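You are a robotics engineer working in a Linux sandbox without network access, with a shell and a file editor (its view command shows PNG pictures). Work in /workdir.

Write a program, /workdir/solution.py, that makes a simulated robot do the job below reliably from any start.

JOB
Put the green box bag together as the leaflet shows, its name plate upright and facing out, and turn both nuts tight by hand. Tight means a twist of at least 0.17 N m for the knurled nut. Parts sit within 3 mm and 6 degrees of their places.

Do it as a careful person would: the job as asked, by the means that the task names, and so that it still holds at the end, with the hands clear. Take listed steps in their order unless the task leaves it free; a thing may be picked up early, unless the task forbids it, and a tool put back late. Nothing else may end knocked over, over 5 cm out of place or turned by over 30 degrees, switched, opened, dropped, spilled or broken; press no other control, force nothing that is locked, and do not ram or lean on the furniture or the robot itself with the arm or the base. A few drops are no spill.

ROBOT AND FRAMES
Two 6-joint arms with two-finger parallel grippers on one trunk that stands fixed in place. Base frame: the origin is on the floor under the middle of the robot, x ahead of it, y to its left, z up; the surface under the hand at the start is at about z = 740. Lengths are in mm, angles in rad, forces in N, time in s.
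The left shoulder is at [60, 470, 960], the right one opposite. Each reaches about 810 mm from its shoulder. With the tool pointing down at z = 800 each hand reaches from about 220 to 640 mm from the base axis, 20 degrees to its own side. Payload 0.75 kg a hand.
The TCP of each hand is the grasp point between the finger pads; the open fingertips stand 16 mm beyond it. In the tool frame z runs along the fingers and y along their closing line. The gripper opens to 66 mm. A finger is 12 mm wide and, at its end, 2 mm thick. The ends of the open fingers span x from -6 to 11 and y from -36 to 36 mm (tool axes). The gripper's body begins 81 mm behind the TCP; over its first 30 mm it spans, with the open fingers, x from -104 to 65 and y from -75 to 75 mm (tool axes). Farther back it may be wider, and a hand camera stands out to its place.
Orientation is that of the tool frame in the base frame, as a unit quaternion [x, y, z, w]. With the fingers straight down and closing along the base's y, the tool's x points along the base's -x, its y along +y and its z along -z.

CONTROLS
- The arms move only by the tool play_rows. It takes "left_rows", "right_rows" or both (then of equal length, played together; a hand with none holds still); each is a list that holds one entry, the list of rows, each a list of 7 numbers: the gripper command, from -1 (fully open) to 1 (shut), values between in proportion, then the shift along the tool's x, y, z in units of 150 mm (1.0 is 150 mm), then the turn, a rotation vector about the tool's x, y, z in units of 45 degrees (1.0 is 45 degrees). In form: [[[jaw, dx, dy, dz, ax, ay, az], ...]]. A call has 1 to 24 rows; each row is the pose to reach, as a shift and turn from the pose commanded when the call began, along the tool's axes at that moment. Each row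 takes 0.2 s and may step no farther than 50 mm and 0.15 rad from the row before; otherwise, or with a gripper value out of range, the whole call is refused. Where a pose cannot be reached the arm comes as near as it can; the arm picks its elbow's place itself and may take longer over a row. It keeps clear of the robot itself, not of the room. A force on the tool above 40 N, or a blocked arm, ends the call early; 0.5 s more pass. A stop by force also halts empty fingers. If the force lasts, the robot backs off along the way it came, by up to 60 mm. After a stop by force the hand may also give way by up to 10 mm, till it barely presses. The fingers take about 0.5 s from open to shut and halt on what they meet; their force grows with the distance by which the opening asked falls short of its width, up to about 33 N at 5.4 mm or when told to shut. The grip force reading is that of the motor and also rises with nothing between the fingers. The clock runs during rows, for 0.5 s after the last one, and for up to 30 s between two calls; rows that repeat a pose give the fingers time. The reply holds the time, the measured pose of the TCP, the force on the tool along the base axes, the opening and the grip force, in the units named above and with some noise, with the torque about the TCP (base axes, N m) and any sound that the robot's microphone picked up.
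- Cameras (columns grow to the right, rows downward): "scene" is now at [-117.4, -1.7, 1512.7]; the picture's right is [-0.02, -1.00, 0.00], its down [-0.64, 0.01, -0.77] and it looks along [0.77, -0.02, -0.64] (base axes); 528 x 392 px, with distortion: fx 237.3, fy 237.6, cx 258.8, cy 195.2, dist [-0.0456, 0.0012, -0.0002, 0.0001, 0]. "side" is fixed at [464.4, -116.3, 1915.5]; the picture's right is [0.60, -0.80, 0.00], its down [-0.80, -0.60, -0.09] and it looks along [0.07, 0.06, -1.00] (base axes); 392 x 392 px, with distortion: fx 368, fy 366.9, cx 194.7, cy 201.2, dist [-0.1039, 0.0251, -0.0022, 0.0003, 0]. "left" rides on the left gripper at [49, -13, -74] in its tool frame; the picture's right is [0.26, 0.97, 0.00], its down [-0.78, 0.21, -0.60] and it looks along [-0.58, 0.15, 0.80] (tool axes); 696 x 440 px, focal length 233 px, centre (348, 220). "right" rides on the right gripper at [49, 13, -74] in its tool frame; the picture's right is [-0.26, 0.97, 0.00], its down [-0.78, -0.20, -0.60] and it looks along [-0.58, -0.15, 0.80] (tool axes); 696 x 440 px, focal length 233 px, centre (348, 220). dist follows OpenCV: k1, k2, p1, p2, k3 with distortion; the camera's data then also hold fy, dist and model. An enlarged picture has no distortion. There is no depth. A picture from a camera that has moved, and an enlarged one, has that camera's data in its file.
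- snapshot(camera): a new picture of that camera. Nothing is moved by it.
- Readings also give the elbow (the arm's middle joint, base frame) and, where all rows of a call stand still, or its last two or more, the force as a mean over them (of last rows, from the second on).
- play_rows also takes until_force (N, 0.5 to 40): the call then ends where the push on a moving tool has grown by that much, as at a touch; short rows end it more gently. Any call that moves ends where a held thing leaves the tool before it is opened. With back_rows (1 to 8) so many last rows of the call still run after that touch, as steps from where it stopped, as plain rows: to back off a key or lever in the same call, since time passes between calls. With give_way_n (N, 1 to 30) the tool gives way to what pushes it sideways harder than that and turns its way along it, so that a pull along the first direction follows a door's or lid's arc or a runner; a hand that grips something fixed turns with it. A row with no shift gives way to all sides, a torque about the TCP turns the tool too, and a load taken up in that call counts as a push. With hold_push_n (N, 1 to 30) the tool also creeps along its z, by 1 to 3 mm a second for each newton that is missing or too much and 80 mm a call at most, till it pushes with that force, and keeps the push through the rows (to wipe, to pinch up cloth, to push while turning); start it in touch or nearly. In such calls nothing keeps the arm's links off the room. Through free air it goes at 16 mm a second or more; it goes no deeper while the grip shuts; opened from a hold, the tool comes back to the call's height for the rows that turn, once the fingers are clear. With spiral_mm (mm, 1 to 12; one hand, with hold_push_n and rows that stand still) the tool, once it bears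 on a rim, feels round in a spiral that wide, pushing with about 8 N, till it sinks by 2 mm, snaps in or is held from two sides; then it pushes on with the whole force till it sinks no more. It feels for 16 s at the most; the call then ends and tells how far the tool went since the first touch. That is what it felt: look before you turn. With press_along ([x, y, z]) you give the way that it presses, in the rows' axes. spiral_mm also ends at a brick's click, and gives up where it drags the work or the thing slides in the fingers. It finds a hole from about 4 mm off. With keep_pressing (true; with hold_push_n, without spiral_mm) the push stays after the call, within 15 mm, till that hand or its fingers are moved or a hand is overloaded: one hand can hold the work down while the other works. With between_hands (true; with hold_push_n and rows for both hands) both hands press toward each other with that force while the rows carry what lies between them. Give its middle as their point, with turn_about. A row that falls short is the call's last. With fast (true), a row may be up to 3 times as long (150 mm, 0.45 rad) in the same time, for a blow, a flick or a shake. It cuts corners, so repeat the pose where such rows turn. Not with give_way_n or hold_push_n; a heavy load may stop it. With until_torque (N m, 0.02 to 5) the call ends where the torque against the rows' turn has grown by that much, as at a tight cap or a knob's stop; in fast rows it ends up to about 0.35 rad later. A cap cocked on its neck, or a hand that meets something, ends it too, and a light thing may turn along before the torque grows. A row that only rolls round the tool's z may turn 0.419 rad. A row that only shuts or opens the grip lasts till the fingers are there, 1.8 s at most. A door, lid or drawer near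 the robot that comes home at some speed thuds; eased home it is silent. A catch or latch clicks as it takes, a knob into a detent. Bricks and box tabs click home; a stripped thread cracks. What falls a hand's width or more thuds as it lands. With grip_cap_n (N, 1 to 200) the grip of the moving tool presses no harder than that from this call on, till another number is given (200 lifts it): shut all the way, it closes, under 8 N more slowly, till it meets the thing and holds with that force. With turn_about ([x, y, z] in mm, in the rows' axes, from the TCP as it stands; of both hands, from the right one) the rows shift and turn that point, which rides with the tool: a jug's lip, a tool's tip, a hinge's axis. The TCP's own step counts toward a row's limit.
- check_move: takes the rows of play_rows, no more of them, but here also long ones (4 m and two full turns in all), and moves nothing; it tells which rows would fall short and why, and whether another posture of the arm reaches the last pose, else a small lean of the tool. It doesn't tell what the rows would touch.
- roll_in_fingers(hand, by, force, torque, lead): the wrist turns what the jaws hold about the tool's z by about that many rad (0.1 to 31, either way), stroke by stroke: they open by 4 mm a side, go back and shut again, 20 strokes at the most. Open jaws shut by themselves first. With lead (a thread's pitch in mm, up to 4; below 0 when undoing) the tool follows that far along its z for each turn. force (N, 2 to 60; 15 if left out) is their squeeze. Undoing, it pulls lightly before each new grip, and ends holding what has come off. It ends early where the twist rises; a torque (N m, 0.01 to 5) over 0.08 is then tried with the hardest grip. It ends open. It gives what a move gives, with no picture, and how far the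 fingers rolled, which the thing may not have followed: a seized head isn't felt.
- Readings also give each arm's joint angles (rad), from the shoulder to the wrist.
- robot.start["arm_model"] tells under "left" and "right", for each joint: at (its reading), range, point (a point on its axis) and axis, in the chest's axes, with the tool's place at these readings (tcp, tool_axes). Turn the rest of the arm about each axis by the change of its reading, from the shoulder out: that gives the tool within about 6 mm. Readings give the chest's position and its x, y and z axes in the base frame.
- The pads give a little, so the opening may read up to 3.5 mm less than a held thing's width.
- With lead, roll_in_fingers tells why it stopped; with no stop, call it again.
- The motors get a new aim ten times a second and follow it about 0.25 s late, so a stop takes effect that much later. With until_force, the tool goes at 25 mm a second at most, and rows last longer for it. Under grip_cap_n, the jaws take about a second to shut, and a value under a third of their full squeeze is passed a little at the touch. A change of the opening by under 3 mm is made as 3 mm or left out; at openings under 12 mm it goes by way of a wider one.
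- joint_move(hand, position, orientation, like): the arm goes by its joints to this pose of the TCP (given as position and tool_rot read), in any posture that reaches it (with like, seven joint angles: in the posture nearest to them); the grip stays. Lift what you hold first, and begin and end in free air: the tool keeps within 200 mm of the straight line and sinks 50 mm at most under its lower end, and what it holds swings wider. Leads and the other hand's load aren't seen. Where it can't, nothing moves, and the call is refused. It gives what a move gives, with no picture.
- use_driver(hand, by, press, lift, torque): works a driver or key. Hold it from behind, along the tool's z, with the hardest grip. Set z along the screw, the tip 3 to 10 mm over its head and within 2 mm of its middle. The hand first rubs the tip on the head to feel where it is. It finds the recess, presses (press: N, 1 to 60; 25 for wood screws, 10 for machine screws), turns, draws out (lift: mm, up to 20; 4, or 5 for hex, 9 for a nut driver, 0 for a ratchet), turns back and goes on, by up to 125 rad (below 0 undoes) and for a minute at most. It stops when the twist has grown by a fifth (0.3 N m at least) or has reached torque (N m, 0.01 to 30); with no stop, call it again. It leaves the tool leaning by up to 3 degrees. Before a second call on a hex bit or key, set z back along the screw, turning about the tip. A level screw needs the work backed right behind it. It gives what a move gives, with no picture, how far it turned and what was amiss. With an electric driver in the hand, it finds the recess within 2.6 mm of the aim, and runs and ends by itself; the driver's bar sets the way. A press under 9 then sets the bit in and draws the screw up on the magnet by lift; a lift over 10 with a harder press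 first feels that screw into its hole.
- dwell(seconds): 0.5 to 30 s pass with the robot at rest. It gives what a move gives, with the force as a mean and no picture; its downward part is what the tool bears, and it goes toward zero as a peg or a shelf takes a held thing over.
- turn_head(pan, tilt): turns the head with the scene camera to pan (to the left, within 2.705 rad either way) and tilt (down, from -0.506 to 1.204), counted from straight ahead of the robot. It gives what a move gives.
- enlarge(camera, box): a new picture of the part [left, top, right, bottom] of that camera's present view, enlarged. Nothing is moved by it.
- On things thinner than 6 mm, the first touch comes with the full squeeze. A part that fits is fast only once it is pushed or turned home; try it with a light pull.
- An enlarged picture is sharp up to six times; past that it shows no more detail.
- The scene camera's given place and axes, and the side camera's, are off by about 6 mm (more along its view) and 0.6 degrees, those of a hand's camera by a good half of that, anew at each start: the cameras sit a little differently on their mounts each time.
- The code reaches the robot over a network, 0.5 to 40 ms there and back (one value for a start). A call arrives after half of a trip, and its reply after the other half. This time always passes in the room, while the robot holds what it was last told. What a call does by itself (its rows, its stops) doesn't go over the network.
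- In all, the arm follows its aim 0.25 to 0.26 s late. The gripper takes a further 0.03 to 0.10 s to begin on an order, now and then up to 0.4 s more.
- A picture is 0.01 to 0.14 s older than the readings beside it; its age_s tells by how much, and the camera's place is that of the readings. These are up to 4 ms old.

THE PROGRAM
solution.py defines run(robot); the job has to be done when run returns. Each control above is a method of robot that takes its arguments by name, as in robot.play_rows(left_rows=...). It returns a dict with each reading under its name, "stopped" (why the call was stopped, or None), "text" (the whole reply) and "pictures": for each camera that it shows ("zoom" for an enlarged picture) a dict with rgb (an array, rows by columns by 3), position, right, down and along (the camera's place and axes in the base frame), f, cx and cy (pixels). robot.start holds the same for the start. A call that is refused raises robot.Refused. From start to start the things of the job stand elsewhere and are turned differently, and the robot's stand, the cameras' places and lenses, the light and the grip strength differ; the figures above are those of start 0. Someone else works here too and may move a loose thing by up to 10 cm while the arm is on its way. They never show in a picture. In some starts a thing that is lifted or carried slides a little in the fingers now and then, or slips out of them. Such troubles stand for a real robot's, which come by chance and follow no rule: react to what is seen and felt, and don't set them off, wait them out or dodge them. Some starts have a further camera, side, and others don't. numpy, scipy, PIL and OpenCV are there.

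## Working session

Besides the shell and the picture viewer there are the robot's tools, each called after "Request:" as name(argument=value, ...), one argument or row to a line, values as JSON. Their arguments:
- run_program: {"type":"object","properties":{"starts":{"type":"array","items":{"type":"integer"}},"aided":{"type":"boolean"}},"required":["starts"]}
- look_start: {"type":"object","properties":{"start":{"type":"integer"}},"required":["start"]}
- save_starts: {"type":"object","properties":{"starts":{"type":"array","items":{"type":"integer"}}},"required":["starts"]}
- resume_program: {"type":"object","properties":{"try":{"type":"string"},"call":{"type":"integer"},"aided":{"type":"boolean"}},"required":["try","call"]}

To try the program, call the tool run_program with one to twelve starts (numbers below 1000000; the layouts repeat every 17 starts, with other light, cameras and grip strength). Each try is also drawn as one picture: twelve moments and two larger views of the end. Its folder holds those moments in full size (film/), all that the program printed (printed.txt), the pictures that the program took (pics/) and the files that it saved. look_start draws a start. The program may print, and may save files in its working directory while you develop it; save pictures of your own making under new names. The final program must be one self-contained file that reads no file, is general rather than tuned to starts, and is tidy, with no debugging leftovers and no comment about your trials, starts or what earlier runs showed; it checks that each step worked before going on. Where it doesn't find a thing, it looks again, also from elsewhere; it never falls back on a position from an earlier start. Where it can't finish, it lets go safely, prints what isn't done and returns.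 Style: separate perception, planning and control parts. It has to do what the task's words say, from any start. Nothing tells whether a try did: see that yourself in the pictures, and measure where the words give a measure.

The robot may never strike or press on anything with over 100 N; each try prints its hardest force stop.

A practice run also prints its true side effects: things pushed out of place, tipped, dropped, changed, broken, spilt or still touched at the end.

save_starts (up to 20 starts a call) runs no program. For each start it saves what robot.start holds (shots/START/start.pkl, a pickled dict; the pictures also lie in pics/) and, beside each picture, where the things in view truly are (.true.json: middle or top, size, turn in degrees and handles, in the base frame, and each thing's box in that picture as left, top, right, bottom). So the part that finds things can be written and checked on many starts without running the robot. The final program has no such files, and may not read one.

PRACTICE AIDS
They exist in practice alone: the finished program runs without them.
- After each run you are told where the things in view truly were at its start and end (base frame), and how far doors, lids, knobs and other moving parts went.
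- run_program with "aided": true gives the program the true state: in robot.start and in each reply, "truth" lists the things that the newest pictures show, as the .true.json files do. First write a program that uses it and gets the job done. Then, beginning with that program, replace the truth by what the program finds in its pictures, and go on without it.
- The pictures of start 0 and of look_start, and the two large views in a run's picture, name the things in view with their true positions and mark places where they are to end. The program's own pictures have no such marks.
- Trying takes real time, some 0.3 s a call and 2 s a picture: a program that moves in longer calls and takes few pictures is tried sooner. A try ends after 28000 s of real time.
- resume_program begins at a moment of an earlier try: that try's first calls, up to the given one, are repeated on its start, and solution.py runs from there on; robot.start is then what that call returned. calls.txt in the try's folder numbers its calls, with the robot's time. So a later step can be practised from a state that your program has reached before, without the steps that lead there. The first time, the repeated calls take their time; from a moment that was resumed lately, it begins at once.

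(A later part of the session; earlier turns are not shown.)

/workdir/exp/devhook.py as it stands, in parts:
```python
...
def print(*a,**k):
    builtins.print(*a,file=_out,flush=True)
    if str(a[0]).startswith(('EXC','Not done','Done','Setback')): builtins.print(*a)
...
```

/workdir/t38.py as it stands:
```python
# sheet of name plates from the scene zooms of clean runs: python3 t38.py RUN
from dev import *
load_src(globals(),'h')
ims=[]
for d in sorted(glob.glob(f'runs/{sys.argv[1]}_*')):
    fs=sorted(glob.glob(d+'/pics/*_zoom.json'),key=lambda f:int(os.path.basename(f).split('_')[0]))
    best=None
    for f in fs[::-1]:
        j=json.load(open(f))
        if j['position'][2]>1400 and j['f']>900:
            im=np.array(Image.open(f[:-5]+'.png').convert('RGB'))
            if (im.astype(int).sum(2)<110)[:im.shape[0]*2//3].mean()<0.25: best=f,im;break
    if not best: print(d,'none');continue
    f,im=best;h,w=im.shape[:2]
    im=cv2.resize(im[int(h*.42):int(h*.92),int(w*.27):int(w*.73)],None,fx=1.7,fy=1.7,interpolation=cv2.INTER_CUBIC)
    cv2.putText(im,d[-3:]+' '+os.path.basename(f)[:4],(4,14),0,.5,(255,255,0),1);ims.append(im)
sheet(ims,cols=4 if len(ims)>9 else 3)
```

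Request:
run_program(
  starts=[812,813,814,815,816,900,901,902,903,904,905,906],
)

```text
start 812: the program ran to its end; ended at 2022 s after 1096 calls; force stops 0; side effects: none; picture: runs/070_start812/film.png
truly, at the start (base frame, mm): bag lining middle [309.0, 310.0, 788.0], turned -3.0 degrees; divider middle [575.0, 312.0, 791.0], turned -70.0 degrees; divider middle [599.0, 248.0, 791.0], turned -70.0 degrees; mirror panel middle [624.0, 181.0, 790.0], turned -70.0 degrees; name plate middle [648.0, 117.0, 762.0], turned -70.0 degrees; bag rim middle [552.0, -357.0, 757.0], turned -87.0 degrees; bag handle middle [651.0, -321.0, 776.0], turned -87.0 degrees; leather washer middle [444.0, -82.0, 744.0], turned -18.0 degrees; leather washer middle [434.0, -185.0, 744.0], turned -55.0 degrees; knurled nut middle [453.0, 103.0, 751.0], turned -84.0 degrees; knurled nut middle [233.0, 137.0, 751.0], turned 117.0 degrees; box bag middle [516.0, -50.0, 807.0], turned -90.0 degrees
truly, at the end (base frame, mm): bag lining middle [266.0, -30.0, 797.0], turned -92.0 degrees; divider middle [267.0, 4.0, 798.0], turned -2.0 degrees; divider middle [265.0, -64.0, 798.0], turned -2.0 degrees; mirror panel middle [266.0, -31.0, 797.0], turned -91.0 degrees; name plate middle [228.0, -28.0, 825.0], turned -92.0 degrees; bag rim middle [266.0, -29.0, 847.0], turned 88.0 degrees; bag handle middle [266.0, -29.0, 887.0], turned 88.0 degrees; leather washer middle [269.0, 66.0, 860.0], turned -24.0 degrees; leather washer middle [263.0, -124.0, 860.0], turned 126.0 degrees; knurled nut middle [264.0, -124.0, 876.0], turned -21.0 degrees; knurled nut middle [269.0, 66.0, 876.0], turned 159.0 degrees
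Setback: the left hand doesn't see the nut 1
Setback: the plate doesn't go in
Setback: the plate doesn't go in
Setback: the plate doesn't go in
Done: the bag is put together, and both nuts are tight

start 813: the program ran to its end; ended at 1976 s after 1084 calls; force stops 0; side effects: none; picture: runs/070_start813/film.png
truly, at the start (base frame, mm): bag lining middle [671.0, 134.0, 788.0], turned -54.0 degrees; divider middle [620.0, 475.0, 791.0], turned -101.0 degrees; divider middle [607.0, 408.0, 791.0], turned -101.0 degrees; mirror panel middle [593.0, 337.0, 790.0], turned -101.0 degrees; name plate middle [580.0, 271.0, 762.0], turned -101.0 degrees; bag rim middle [665.0, -121.0, 757.0], turned -71.0 degrees; bag handle middle [493.0, -237.0, 776.0], turned 59.0 degrees; leather washer middle [427.0, -32.0, 744.0], turned 15.0 degrees; leather washer middle [327.0, -136.0, 744.0], turned -129.0 degrees; knurled nut middle [365.0, 130.0, 751.0], turned 74.0 degrees; knurled nut middle [434.0, 414.0, 751.0], turned -30.0 degrees; box bag middle [516.0, 50.0, 807.0], turned -90.0 degrees; rim rest middle [665.0, -121.0, 747.0], turned -71.0 degrees; panel holder middle [600.0, 375.0, 752.0], turned -101.0 degrees
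truly, at the end (base frame, mm): bag lining middle [275.0, 1.0, 797.0], turned -91.0 degrees; divider middle [277.0, 35.0, 798.0], turned -1.0 degrees; divider middle [275.0, -34.0, 798.0], turned -1.0 degrees; mirror panel middle [276.0, 1.0, 797.0], turned -92.0 degrees; name plate middle [237.0, 1.0, 826.0], turned -92.0 degrees; bag rim middle [275.0, 1.0, 847.0], turned -92.0 degrees; bag handle middle [275.0, 0.0, 886.0], turned 88.0 degrees; leather washer middle [278.0, 95.0, 860.0], turned 16.0 degrees; leather washer middle [272.0, -95.0, 860.0], turned 44.0 degrees; knurled nut middle [273.0, -95.0, 876.0], turned 73.0 degrees; knurled nut middle [278.0, 95.0, 876.0], turned -26.0 degrees
Setback: the right hand doesn't see the rim
Done: the bag is put together, and both nuts are tight

start 814: the program ran to its end; ended at 1689 s after 919 calls; force stops 0; side effects: none; picture: runs/070_start814/film.png
truly, at the start (base frame, mm): bag lining middle [662.0, 196.0, 788.0], turned -114.0 degrees; divider middle [522.0, 273.0, 791.0], turned -89.0 degrees; divider middle [523.0, 205.0, 791.0], turned -89.0 degrees; mirror panel middle [524.0, 133.0, 790.0], turned -89.0 degrees; name plate middle [525.0, 65.0, 762.0], turned -89.0 degrees; bag rim middle [527.0, -430.0, 757.0], turned -101.0 degrees; bag handle middle [719.0, -292.0, 776.0], turned 95.0 degrees; leather washer middle [415.0, -333.0, 744.0], turned 83.0 degrees; leather washer middle [622.0, -272.0, 744.0], turned 6.0 degrees; knurled nut middle [384.0, 9.0, 751.0], turned -146.0 degrees; knurled nut middle [447.0, 30.0, 751.0], turned 64.0 degrees; box bag middle [516.0, -150.0, 807.0], turned -90.0 degrees; peg board middle [500.0, 935.0, 747.0], turned -90.0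 degrees
truly, at the end (base frame, mm): bag lining middle [260.0, 3.0, 797.0], turned 89.0 degrees; divider middle [260.0, 37.0, 798.0], turned -1.0 degrees; divider middle [259.0, -31.0, 798.0], turned -1.0 degrees; mirror panel middle [259.0, 3.0, 797.0], turned -91.0 degrees; name plate middle [222.0, 4.0, 825.0], turned -91.0 degrees; bag rim middle [261.0, 4.0, 847.0], turned 89.0 degrees; bag handle middle [259.0, 4.0, 887.0], turned -91.0 degrees; leather washer middle [257.0, -91.0, 860.0], turned -90.0 degrees; leather washer middle [262.0, 99.0, 860.0], turned -17.0 degrees; knurled nut middle [258.0, -91.0, 876.0], turned 61.0 degrees; knurled nut middle [262.0, 99.0, 876.0], turned -72.0 degrees
Setback: the plate isn't held the way that was planned
Done: the bag is put together, and both nuts are tight

start 815: the program ran to its end; ended at 1564 s after 873 calls; force stops 0; side effects: none; picture: runs/070_start815/film.png
truly, at the start (base frame, mm): bag lining middle [606.0, 202.0, 788.0], turned 175.0 degrees; divider middle [414.0, 399.0, 791.0], turned -75.0 degrees; divider middle [432.0, 334.0, 791.0], turned -75.0 degrees; mirror panel middle [451.0, 264.0, 790.0], turned -75.0 degrees; name plate middle [469.0, 199.0, 762.0], turned -75.0 degrees; bag rim middle [489.0, -264.0, 757.0], turned -97.0 degrees; bag handle middle [631.0, -224.0, 776.0], turned -76.0 degrees; leather washer middle [583.0, 71.0, 744.0], turned -107.0 degrees; leather washer middle [231.0, -323.0, 744.0], turned 149.0 degrees; knurled nut middle [224.0, 231.0, 751.0], turned -65.0 degrees; knurled nut middle [333.0, 264.0, 751.0], turned -82.0 degrees; box bag middle [466.0, 0.0, 807.0], turned -90.0 degrees; rim rest middle [489.0, -264.0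, 747.0], turned -97.0 degrees; panel holder middle [441.0, 301.0, 752.0], turned -75.0 degrees
truly, at the end (base frame, mm): bag lining middle [260.0, 7.0, 797.0], turned 88.0 degrees; divider middle [260.0, 41.0, 798.0], turned -2.0 degrees; divider middle [258.0, -27.0, 798.0], turned -2.0 degrees; mirror panel middle [260.0, 6.0, 797.0], turned -92.0 degrees; name plate middle [221.0, 8.0, 825.0], turned -92.0 degrees; bag rim middle [260.0, 8.0, 847.0], turned 88.0 degrees; bag handle middle [258.0, 7.0, 887.0], turned 88.0 degrees; leather washer middle [256.0, -88.0, 860.0], turned 65.0 degrees; knurled nut middle [256.0, -88.0, 876.0], turned -123.0 degrees; knurled nut middle [262.0, 102.0, 876.0], turned -40.0 degrees
Done: the bag is put together, and both nuts are tight

start 816: the program ran to its end; ended at 1570 s after 868 calls; force stops 0; side effects: none; picture: runs/070_start816/film.png
truly, at the start (base frame, mm): bag lining middle [601.0, 64.0, 788.0], turned 71.0 degrees; divider middle [478.0, 379.0, 791.0], turned -86.0 degrees; divider middle [483.0, 311.0, 791.0], turned -86.0 degrees; mirror panel middle [489.0, 239.0, 790.0], turned -86.0 degrees; name plate middle [494.0, 171.0, 762.0], turned -86.0 degrees; bag rim middle [503.0, -300.0, 757.0], turned -75.0 degrees; bag handle middle [678.0, -349.0, 776.0], turned 79.0 degrees; leather washer middle [564.0, -83.0, 744.0], turned -166.0 degrees; leather washer middle [387.0, -253.0, 744.0], turned 99.0 degrees; knurled nut middle [414.0, 168.0, 751.0], turned 87.0 degrees; knurled nut middle [387.0, 238.0, 751.0], turned 168.0 degrees; box bag middle [466.0, -50.0, 807.0], turned -90.0 degrees; panel holder middle [486.0, 277.0, 752.0], turned -86.0 degrees;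 rim rest middle [503.0, -300.0, 747.0], turned -75.0 degrees
truly, at the end (base frame, mm): bag lining middle [256.0, 3.0, 797.0], turned -92.0 degrees; divider middle [258.0, 37.0, 798.0], turned -2.0 degrees; divider middle [255.0, -32.0, 798.0], turned -2.0 degrees; mirror panel middle [257.0, 3.0, 797.0], turned -92.0 degrees; name plate middle [218.0, 3.0, 825.0], turned -92.0 degrees; bag rim middle [257.0, 3.0, 847.0], turned 88.0 degrees; bag handle middle [256.0, 3.0, 886.0], turned -92.0 degrees; leather washer middle [260.0, 98.0, 860.0], turned 158.0 degrees; leather washer middle [253.0, -92.0, 860.0], turned -85.0 degrees; knurled nut middle [253.0, -92.0, 876.0], turned 60.0 degrees; knurled nut middle [260.0, 97.0, 875.0], turned -155.0 degrees
Done: the bag is put together, and both nuts are tight

start 900: the program ran to its end; ended at 1486 s after 811 calls; force stops 0; side effects: none; picture: runs/070_start900/film.png
truly, at the start (base frame, mm): bag lining middle [606.0, 202.0, 788.0], turned 175.0 degrees; divider middle [414.0, 399.0, 791.0], turned -75.0 degrees; divider middle [432.0, 334.0, 791.0], turned -75.0 degrees; mirror panel middle [451.0, 264.0, 790.0], turned -75.0 degrees; name plate middle [469.0, 199.0, 762.0], turned -75.0 degrees; bag rim middle [489.0, -264.0, 757.0], turned -97.0 degrees; bag handle middle [631.0, -225.0, 776.0], turned -76.0 degrees; leather washer middle [583.0, 71.0, 744.0], turned -107.0 degrees; leather washer middle [231.0, -323.0, 744.0], turned 149.0 degrees; knurled nut middle [224.0, 231.0, 751.0], turned -66.0 degrees; knurled nut middle [333.0, 264.0, 751.0], turned -82.0 degrees; box bag middle [466.0, 0.0, 807.0], turned -90.0 degrees; panel holder middle [441.0, 301.0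, 752.0], turned -75.0 degrees; rim rest middle [489.0, -264.0, 747.0], turned -97.0 degrees
truly, at the end (base frame, mm): bag lining middle [262.0, 7.0, 797.0], turned 88.0 degrees; divider middle [263.0, 41.0, 798.0], turned -2.0 degrees; divider middle [261.0, -27.0, 798.0], turned -2.0 degrees; mirror panel middle [262.0, 7.0, 797.0], turned -92.0 degrees; name plate middle [224.0, 8.0, 825.0], turned -92.0 degrees; bag rim middle [262.0, 8.0, 847.0], turned 88.0 degrees; bag handle middle [261.0, 7.0, 887.0], turned 88.0 degrees; leather washer middle [265.0, 102.0, 860.0], turned -170.0 degrees; leather washer middle [258.0, -88.0, 860.0], turned 63.0 degrees; knurled nut middle [259.0, -88.0, 876.0], turned -130.0 degrees; knurled nut middle [265.0, 102.0, 876.0], turned -53.0 degrees
Done: the bag is put together, and both nuts are tight

start 901: the program ran to its end; ended at 1590 s after 905 calls; force stops 0; side effects: none; picture: runs/070_start901/film.png
truly, at the start (base frame, mm): bag lining middle [601.0, 64.0, 788.0], turned 71.0 degrees; divider middle [478.0, 378.0, 791.0], turned -86.0 degrees; divider middle [483.0, 311.0, 791.0], turned -86.0 degrees; mirror panel middle [489.0, 239.0, 790.0], turned -86.0 degrees; name plate middle [494.0, 171.0, 762.0], turned -86.0 degrees; bag rim middle [503.0, -300.0, 757.0], turned -75.0 degrees; bag handle middle [678.0, -349.0, 776.0], turned 79.0 degrees; leather washer middle [564.0, -83.0, 744.0], turned -166.0 degrees; leather washer middle [387.0, -253.0, 744.0], turned 99.0 degrees; knurled nut middle [414.0, 168.0, 751.0], turned 87.0 degrees; knurled nut middle [387.0, 238.0, 751.0], turned 168.0 degrees; box bag middle [466.0, -50.0, 807.0], turned -90.0 degrees;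 panel holder middle [486.0, 277.0, 752.0], turned -86.0 degrees; rim rest middle [503.0, -300.0, 747.0], turned -75.0 degrees
truly, at the end (base frame, mm): bag lining middle [255.0, -5.0, 796.0], turned -93.0 degrees; divider middle [257.0, 30.0, 798.0], turned -3.0 degrees; divider middle [253.0, -38.0, 798.0], turned -3.0 degrees; mirror panel middle [255.0, -4.0, 797.0], turned -94.0 degrees; name plate middle [217.0, -3.0, 825.0], turned -93.0 degrees; bag rim middle [255.0, -3.0, 847.0], turned -93.0 degrees; bag handle middle [255.0, -4.0, 886.0], turned -93.0 degrees; leather washer middle [260.0, 91.0, 860.0], turned 156.0 degrees; leather washer middle [250.0, -99.0, 860.0], turned -82.0 degrees; knurled nut middle [250.0, -99.0, 876.0], turned 9.0 degrees; knurled nut middle [261.0, 91.0, 875.0], turned -178.0 degrees
Done: the bag is put together, and both nuts are tight

start 902: the program ran to its end; ended at 1692 s after 984 calls; force stops 0; side effects: none; picture: runs/070_start902/film.png
truly, at the start (base frame, mm): bag lining middle [583.0, 114.0, 788.0], turned -83.0 degrees; divider middle [475.0, 372.0, 791.0], turned -100.0 degrees; divider middle [462.0, 305.0, 791.0], turned -100.0 degrees; mirror panel middle [449.0, 234.0, 790.0], turned -100.0 degrees; name plate middle [437.0, 167.0, 762.0], turned -100.0 degrees; bag rim middle [448.0, -338.0, 757.0], turned -90.0 degrees; bag handle middle [596.0, -385.0, 776.0], turned -54.0 degrees; leather washer middle [280.0, -220.0, 744.0], turned -94.0 degrees; leather washer middle [655.0, -176.0, 744.0], turned -83.0 degrees; knurled nut middle [329.0, 106.0, 751.0], turned -43.0 degrees; knurled nut middle [254.0, 134.0, 751.0], turned 4.0 degrees; box bag middle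 [466.0, -50.0, 807.0], turned -90.0 degrees; rim rest middle [448.0, -338.0, 747.0], turned -90.0 degrees; panel holder middle [456.0, 272.0, 752.0], turned -100.0 degrees
truly, at the end (base frame, mm): bag lining middle [253.0, -1.0, 797.0], turned -92.0 degrees; divider middle [255.0, 33.0, 798.0], turned -2.0 degrees; divider middle [252.0, -35.0, 798.0], turned -2.0 degrees; mirror panel middle [253.0, 0.0, 797.0], turned -92.0 degrees; name plate middle [216.0, 0.0, 826.0], turned -92.0 degrees; bag rim middle [254.0, 0.0, 847.0], turned 88.0 degrees; bag handle middle [253.0, -1.0, 886.0], turned -92.0 degrees; leather washer middle [249.0, -96.0, 860.0], turned -3.0 degrees; leather washer middle [257.0, 94.0, 860.0], turned -70.0 degrees; knurled nut middle [250.0, -96.0, 876.0], turned 50.0 degrees; knurled nut middle [258.0, 94.0, 876.0], turned 11.0 degrees
Setback: the left hand doesn't see the nut 1
Done: the bag is put together, and both nuts are tight

start 903: the program ran to its end; ended at 1713 s after 966 calls; force stops 0; side effects: none; picture: runs/070_start903/film.png
truly, at the start (base frame, mm): bag lining middle [588.0, 159.0, 788.0], turned 85.0 degrees; divider middle [457.0, 359.0, 791.0], turned -93.0 degrees; divider middle [454.0, 291.0, 791.0], turned -93.0 degrees; mirror panel middle [451.0, 219.0, 790.0], turned -93.0 degrees; name plate middle [448.0, 151.0, 762.0], turned -93.0 degrees; bag rim middle [414.0, -318.0, 757.0], turned -67.0 degrees; bag handle middle [654.0, -138.0, 776.0], turned 94.0 degrees; leather washer middle [533.0, -350.0, 744.0], turned -54.0 degrees; leather washer middle [620.0, -328.0, 744.0], turned 160.0 degrees; knurled nut middle [383.0, -4.0, 751.0], turned -18.0 degrees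; knurled nut middle [343.0, 99.0, 751.0], turned -4.0 degrees; box bag middle [466.0, -50.0, 807.0], turned -90.0 degrees; rim rest middle [414.0, -318.0, 747.0], turned -67.0 degrees; panel holder middle [453.0, 257.0, 752.0], turned -93.0 degrees
truly, at the end (base frame, mm): bag lining middle [252.0, 12.0, 796.0], turned -92.0 degrees; divider middle [253.0, 46.0, 798.0], turned -1.0 degrees; divider middle [251.0, -22.0, 798.0], turned -2.0 degrees; mirror panel middle [253.0, 11.0, 797.0], turned -92.0 degrees; name plate middle [215.0, 13.0, 825.0], turned -92.0 degrees; bag rim middle [252.0, 13.0, 847.0], turned -92.0 degrees; bag handle middle [252.0, 12.0, 886.0], turned 88.0 degrees; leather washer middle [249.0, -82.0, 860.0], turned 128.0 degrees; leather washer middle [255.0, 108.0, 860.0], turned 162.0 degrees; knurled nut middle [256.0, 108.0, 875.0], turned -139.0 degrees; knurled nut middle [250.0, -82.0, 876.0], turned 151.0 degrees
Setback: the right arm was stopped: stopped in row 7 (right hand): the held thing left the tool; the commanded pose is now the measured one
Done: the bag is put together, and both nuts are tight

start 904: the program ran to its end; ended at 1703 s after 921 calls; force stops 0; side effects: none; picture: runs/070_start904/film.png
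truly, at the start (base frame, mm): bag lining middle [599.0, 172.0, 788.0], turned 144.0 degrees; divider middle [393.0, 278.0, 791.0], turned -83.0 degrees; divider middle [401.0, 211.0, 791.0], turned -83.0 degrees; mirror panel middle [410.0, 140.0, 790.0], turned -83.0 degrees; name plate middle [419.0, 72.0, 762.0], turned -83.0 degrees; bag rim middle [416.0, -352.0, 757.0], turned -104.0 degrees; bag handle middle [563.0, -286.0, 776.0], turned -86.0 degrees; leather washer middle [622.0, -232.0, 744.0], turned 41.0 degrees; leather washer middle [319.0, -195.0, 744.0], turned 73.0 degrees; knurled nut middle [263.0, -13.0, 751.0], turned 49.0 degrees; knurled nut middle [317.0, 200.0, 751.0], turned 123.0 degrees; panel holder middle [406.0, 177.0, 752.0], turned -83.0 degrees; box bag middle [466.0, -100.0, 807.0], turned -90.0 degrees; rim rest middle [416.0, -352.0, 747.0], turned -104.0 degrees
truly, at the end (base frame, mm): bag lining middle [257.0, 16.0, 797.0], turned 87.0 degrees; divider middle [258.0, 50.0, 798.0], turned -3.0 degrees; divider middle [255.0, -18.0, 798.0], turned -3.0 degrees; mirror panel middle [257.0, 15.0, 797.0], turned -92.0 degrees; name plate middle [219.0, 18.0, 825.0], turned -93.0 degrees; bag rim middle [257.0, 17.0, 847.0], turned -93.0 degrees; bag handle middle [256.0, 16.0, 886.0], turned -93.0 degrees; leather washer middle [252.0, -78.0, 860.0], turned 114.0 degrees; leather washer middle [262.0, 112.0, 860.0], turned -47.0 degrees; knurled nut middle [262.0, 112.0, 876.0], turned 76.0 degrees; knurled nut middle [252.0, -78.0, 876.0], turned 45.0 degrees
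Setback: the right arm was stopped: stopped in row 8 (right hand): the held thing left the tool; the commanded pose is now the measured one
Setback: the right hand doesn't see the washer 1
Done: the bag is put together, and both nuts are tight

start 905: the program ran to its end; ended at 1590 s after 913 calls; force stops 0; side effects: none; picture: runs/070_start905/film.png
truly, at the start (base frame, mm): bag lining middle [594.0, 210.0, 788.0], turned 16.0 degrees; divider middle [466.0, 395.0, 791.0], turned -98.0 degrees; divider middle [457.0, 328.0, 791.0], turned -98.0 degrees; mirror panel middle [447.0, 256.0, 790.0], turned -98.0 degrees; name plate middle [437.0, 189.0, 762.0], turned -98.0 degrees; bag rim middle [566.0, -291.0, 757.0], turned -75.0 degrees; bag handle middle [701.0, -202.0, 776.0], turned 84.0 degrees; leather washer middle [565.0, 55.0, 744.0], turned -76.0 degrees; leather washer middle [548.0, -98.0, 744.0], turned 128.0 degrees; knurled nut middle [261.0, 43.0, 751.0], turned 165.0 degrees; knurled nut middle [263.0, 231.0, 751.0], turned 172.0 degrees; box bag middle [466.0, 0.0, 807.0], turned -90.0 degrees; panel holder middle [452.0, 294.0, 752.0], turned -98.0 degrees; rim rest middle [566.0, -291.0, 747.0], turned -75.0 degrees
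truly, at the end (base frame, mm): bag lining middle [264.0, 9.0, 797.0], turned -95.0 degrees; divider middle [268.0, 44.0, 798.0], turned -5.0 degrees; divider middle [261.0, -25.0, 798.0], turned -5.0 degrees; mirror panel middle [265.0, 10.0, 797.0], turned -95.0 degrees; name plate middle [227.0, 13.0, 825.0], turned -95.0 degrees; bag rim middle [265.0, 10.0, 847.0], turned -95.0 degrees; bag handle middle [264.0, 9.0, 886.0], turned -95.0 degrees; leather washer middle [273.0, 104.0, 860.0], turned 153.0 degrees; leather washer middle [255.0, -85.0, 860.0], turned -144.0 degrees; knurled nut middle [273.0, 104.0, 876.0], turned -162.0 degrees; knurled nut middle [255.0, -85.0, 876.0], turned 89.0 degrees
Done: the bag is put together, and both nuts are tight

start 906: the program ran to its end; ended at 1582 s after 860 calls; force stops 0; side effects: none; picture: runs/070_start906/film.png
truly, at the start (base frame, mm): bag lining middle [608.0, 251.0, 788.0], turned 93.0 degrees; divider middle [469.0, 488.0, 791.0], turned -82.0 degrees; divider middle [478.0, 421.0, 791.0], turned -82.0 degrees; mirror panel middle [488.0, 350.0, 790.0], turned -82.0 degrees; name plate middle [497.0, 282.0, 762.0], turned -82.0 degrees; bag rim middle [485.0, -254.0, 757.0], turned -107.0 degrees; bag handle middle [618.0, -158.0, 776.0], turned -79.0 degrees; leather washer middle [685.0, -225.0, 744.0], turned -77.0 degrees; leather washer middle [557.0, -4.0, 744.0], turned -163.0 degrees; knurled nut middle [481.0, 215.0, 751.0], turned 162.0 degrees; knurled nut middle [328.0, 242.0, 751.0], turned -159.0 degrees; panel holder middle [483.0, 387.0, 752.0], turned -82.0 degrees; box bag middle [466.0, 50.0, 807.0], turned -90.0 degrees
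truly, at the end (base frame, mm): bag lining middle [260.0, 7.0, 797.0], turned -93.0 degrees; divider middle [262.0, 41.0, 798.0], turned -3.0 degrees; divider middle [259.0, -27.0, 798.0], turned -3.0 degrees; mirror panel middle [260.0, 8.0, 797.0], turned -93.0 degrees; name plate middle [222.0, 8.0, 825.0], turned -93.0 degrees; bag rim middle [261.0, 7.0, 847.0], turned 87.0 degrees; bag handle middle [260.0, 6.0, 887.0], turned 87.0 degrees; leather washer middle [255.0, -88.0, 860.0], turned 71.0 degrees; leather washer middle [264.0, 102.0, 860.0], turned 94.0 degrees; knurled nut middle [256.0, -88.0, 876.0], turned 161.0 degrees; knurled nut middle [265.0, 102.0, 876.0], turned -157.0 degrees
Setback: the left arm was stopped: stopped in row 18 (left hand): the held thing left the tool; the commanded pose is now the measured one
Done: the bag is put together, and both nuts are tight
```

```bash
cd /workdir; cmp solution.py old/solution_final_f.py && echo same; python3 t38.py 070; cp pics/m.png pics/plates070.png; ls runs/070_start815/film | tail -4; ls runs/070_start815/pics | sort -n | tail -12
```

```text
same
08_895s.png
09_1050s.png
10_1302s.png
11_1564s.png
872_zoom.json
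872_zoom.png
875_zoom.json
875_zoom.png
884_zoom.json
884_zoom.png
892_zoom.json
892_zoom.png
896_zoom.json
896_zoom.png
916_zoom.json
916_zoom.png
```

View /workdir/pics/plates070.png

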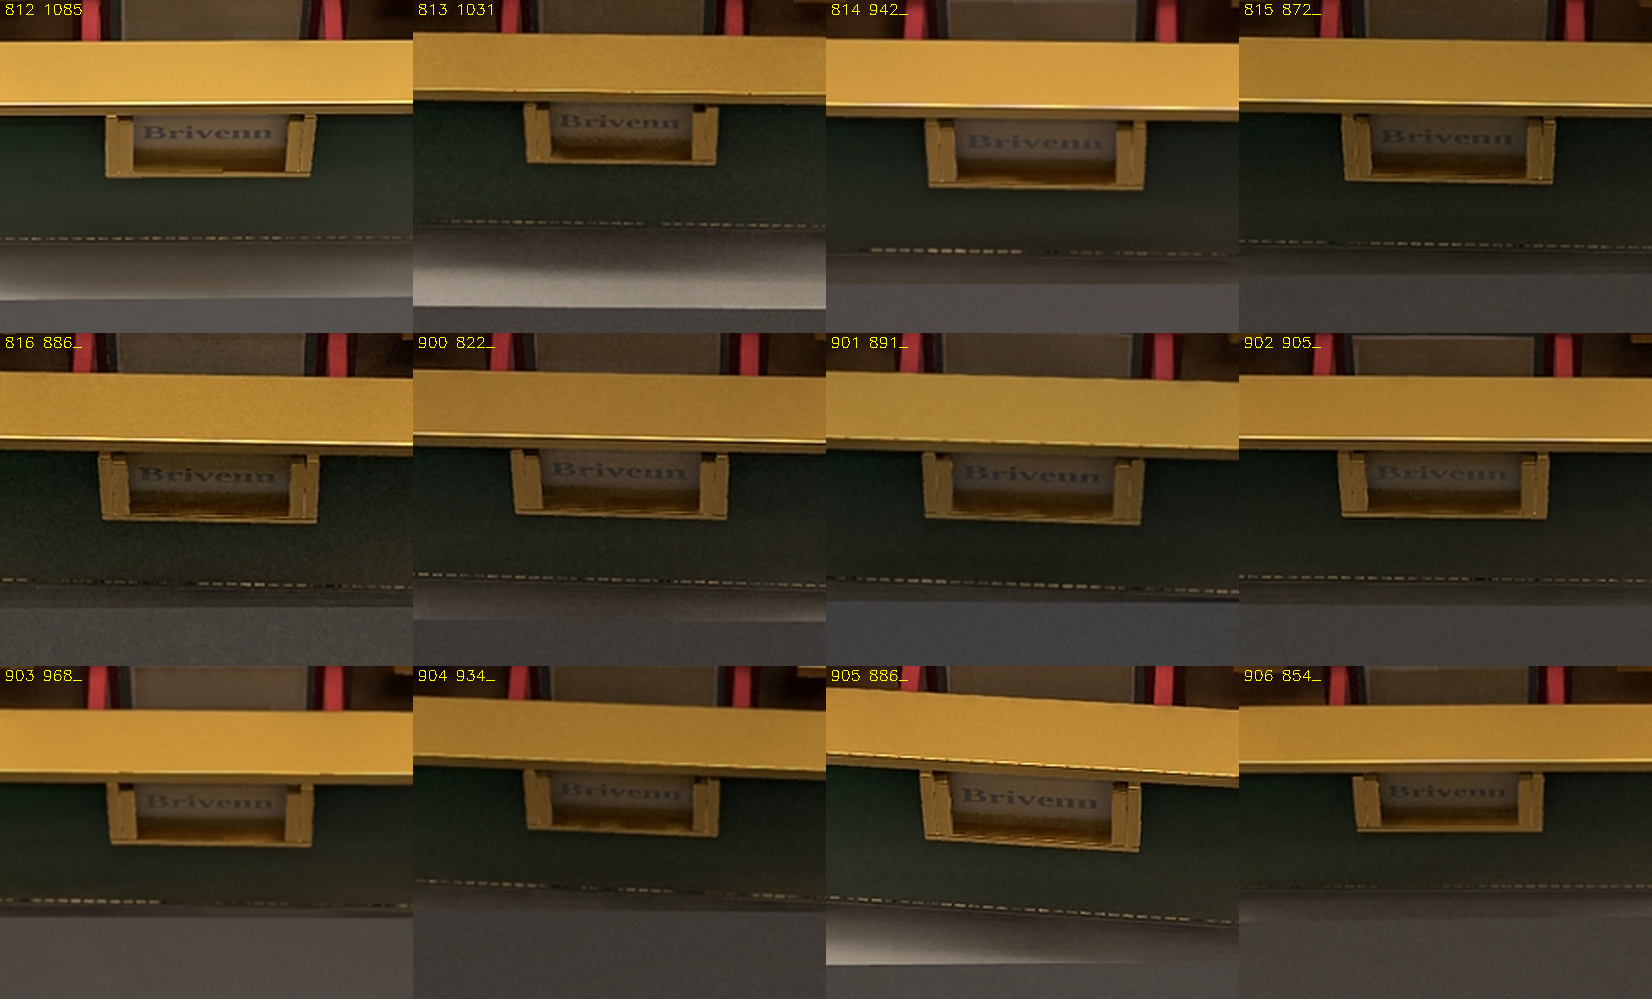

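```bash
cd /workdir; cat mont.py; python3 mont.py 070_start815 2 1.3 872 875 896 916
```

```text
import sys
from PIL import Image, ImageDraw
def mont(files,out,cols=2,rot=None,scale=1):
    ims=[Image.open(f).convert('RGB') for f in files]
    ims=[i.rotate(180) if (rot if rot is not None else i.size==(696,440)) else i for i in ims]
    ims=[i.resize((int(i.width*scale),int(i.height*scale)),Image.LANCZOS) for i in ims]
    w=max(i.width for i in ims);h=max(i.height for i in ims)
    M=Image.new('RGB',(w*cols,h*((len(ims)+cols-1)//cols)))
    for k,i in enumerate(ims):
        ImageDraw.Draw(i).text((3,3),files[k].split('/')[-1],fill=(0,255,255))
        M.paste(i,(k%cols*w,k//cols*h))
    M.save(out)
if __name__=='__main__':
    import glob
    d=sys.argv[1];cols=int(sys.argv[2]);sc=float(sys.argv[3])
    d=glob.glob(f'runs/{d}*')[0]
    mont([glob.glob(f'{d}/pics/{int(n):03d}_*.png')[0] for n in sys.argv[4:]],'pics/m.png',cols,scale=sc)
```

View /workdir/pics/m.png

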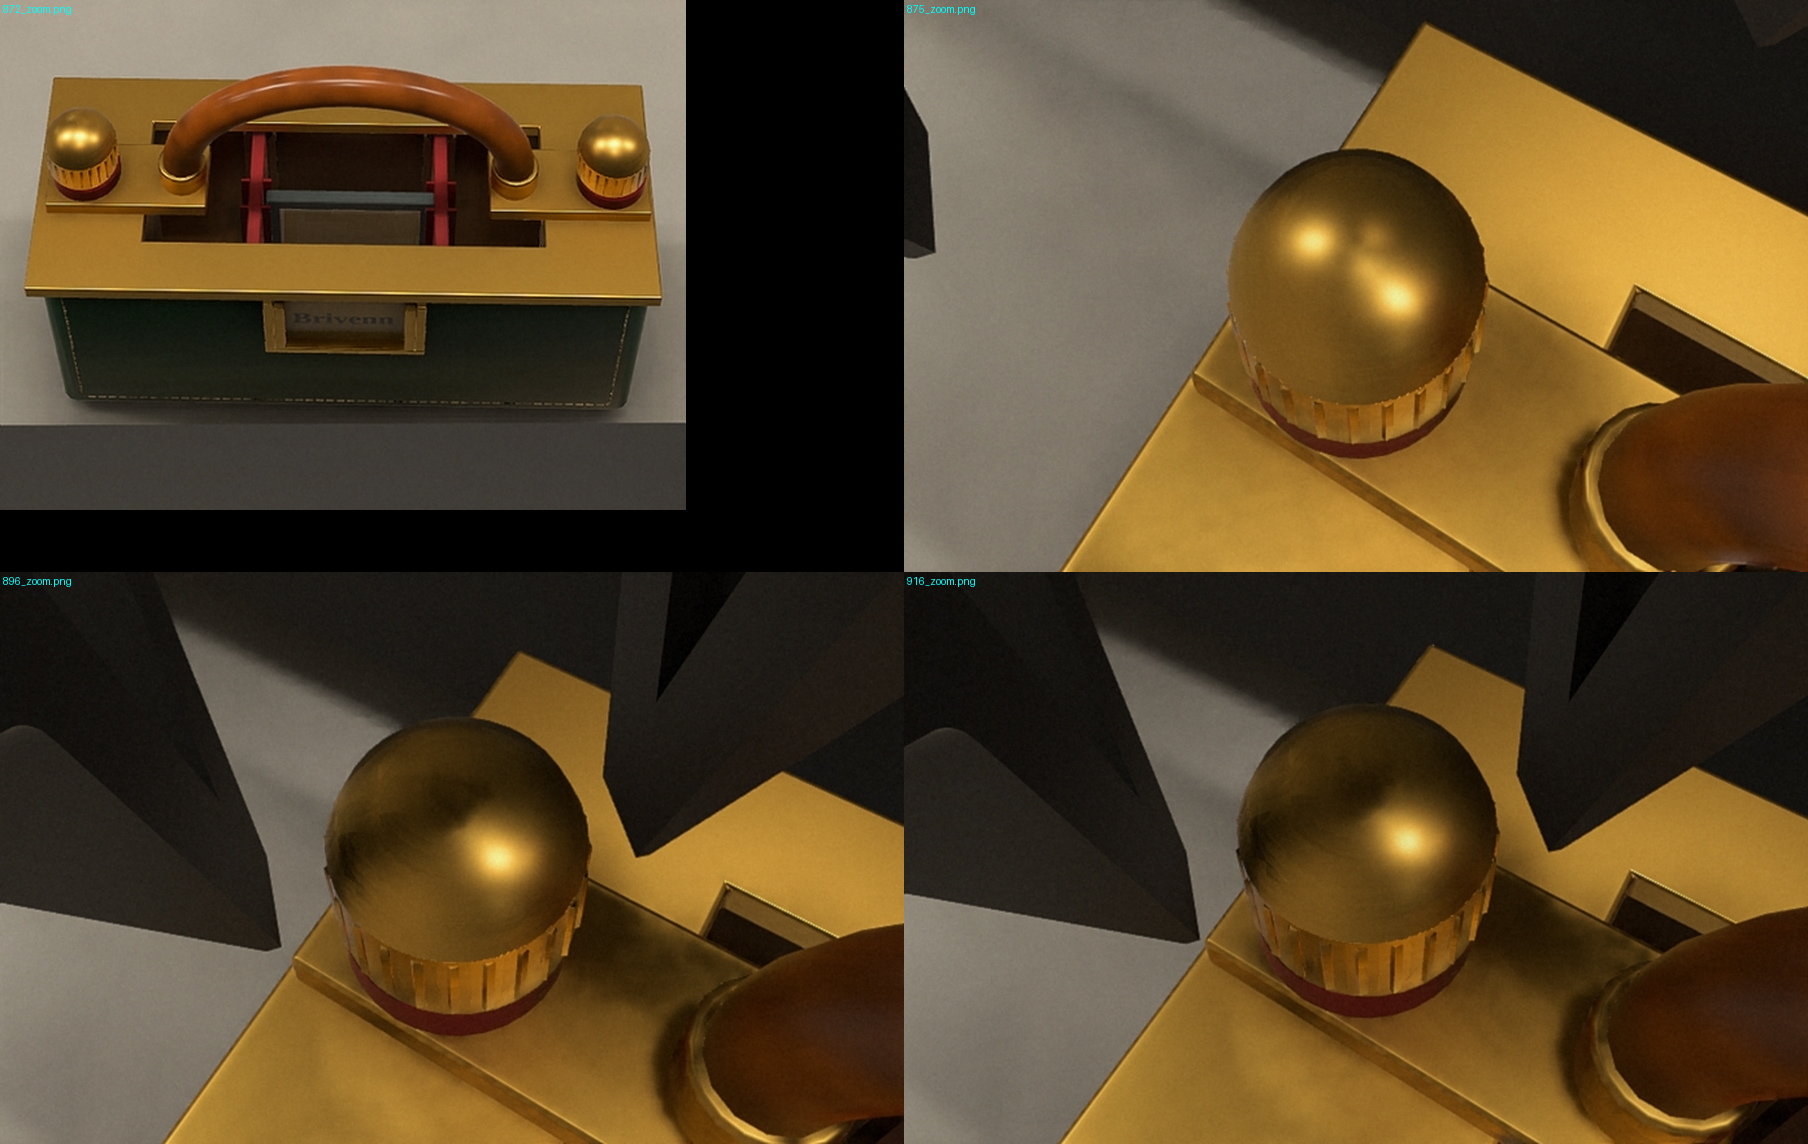

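```bash
cd /workdir; cat > t63.py <<'EOF'
import glob,json,os,sys
fs=sorted(glob.glob(f'runs/{sys.argv[1]}/pics/*_zoom.json'),key=lambda f:int(os.path.basename(f).split('_')[0]))
out=[]
for f in fs:
    j=json.load(open(f));n=int(os.path.basename(f).split('_')[0])
    if int(sys.argv[2])<=n<=int(sys.argv[3]): out.append(f"{n}{'S' if j['position'][2]>1400 else 'h'}{j['f']:.0f}")
print(' '.join(out))
EOF
python3 t63.py 070_start812 330 680
```

```text
330h507 336S1544 337h513 339S1544 340h511 349S1544 350h517 357S1544 358h508 363S1544 364h514 370S1546 371h511 377S1544 378h519 381S1546 382h508 387S1544 388h521 390S1544 391h510 401S1544 402h518 404S1542 405h510 410S1546 411h516 413S1544 414h507 420S1544 421h523 426S1542 427h507 432S1542 433h520 437S1542 438h510 447h510 458S740 459S741 460S1546 461S1544 462S1231 465h606 471h444 476S1544 479h636 485h1212 493h834 497h783 501h648 503S1544 504h440 508S1542 509h520 514S1542 515h585 523S1546 524S740 525S741 526S1546 530h315 537h300 543h285 546S1338 547h289 552S1350 553h289 555S1328 556h280 564S1515 565S740 566S741 567S1546 572h390 577h372 581h347 583h355 589h371 592S741 593S742 594S1546 597h410 603h396 607h365 609S1410 610h372 620S1419 621h365 630S1422 631h364 633S1400 634h352 642S1548 643S740 644S742 645S1546 649h1233 654h1224 658h959 660S1546 661h623 663S1548 664h595 666S1546 667h549 676S1546 677S740 678S741 679S1546
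```

```bash
cd /workdir; python3 mont.py 070_start812 3 0.9 336 337 340 378 382 447 509 515 523
```

```text
(no output)
```

View /workdir/pics/m.png

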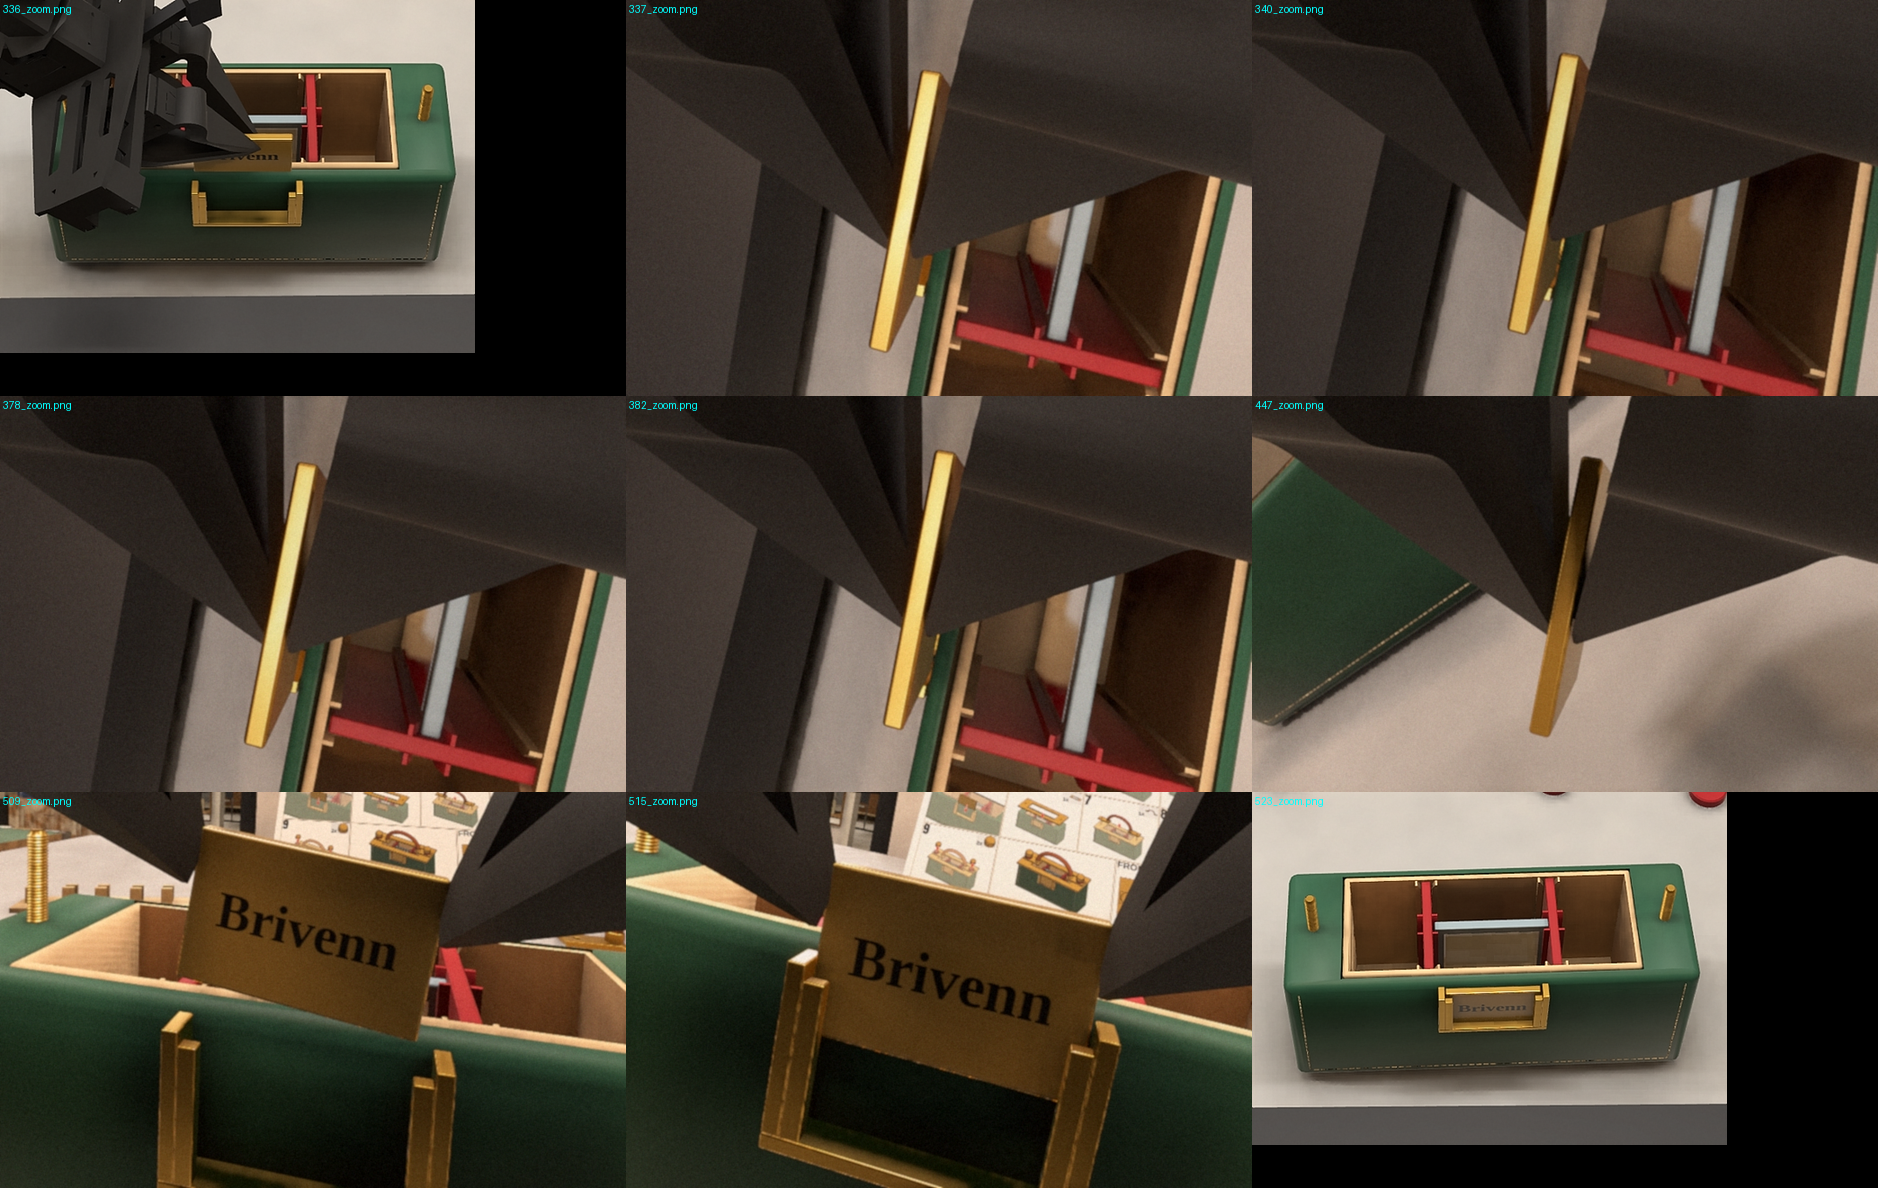

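```bash
cd /workdir; cmp solution.py old/solution_final_f.py && python3 -m py_compile solution.py && echo "tested clean build in place"; grep -c "open(\|pickle\|truth" solution.py; tail -3 solution.py; cat runs/070_*/printed.txt | cut -c1-90 | sort | uniq -c
```

```text
tested clean build in place
0

def run(robot):
    Job(robot).run()
     12 Done: the bag is put together, and both nuts are tight
      1 Setback: the left arm was stopped: stopped in row 18 (left hand): the held thing left the 
      2 Setback: the left hand doesn't see the nut 1
      3 Setback: the plate doesn't go in
      1 Setback: the plate isn't held the way that was planned
      1 Setback: the right arm was stopped: stopped in row 7 (right hand): the held thing left the
      1 Setback: the right arm was stopped: stopped in row 8 (right hand): the held thing left the
      1 Setback: the right hand doesn't see the rim
      1 Setback: the right hand doesn't see the washer 1
```

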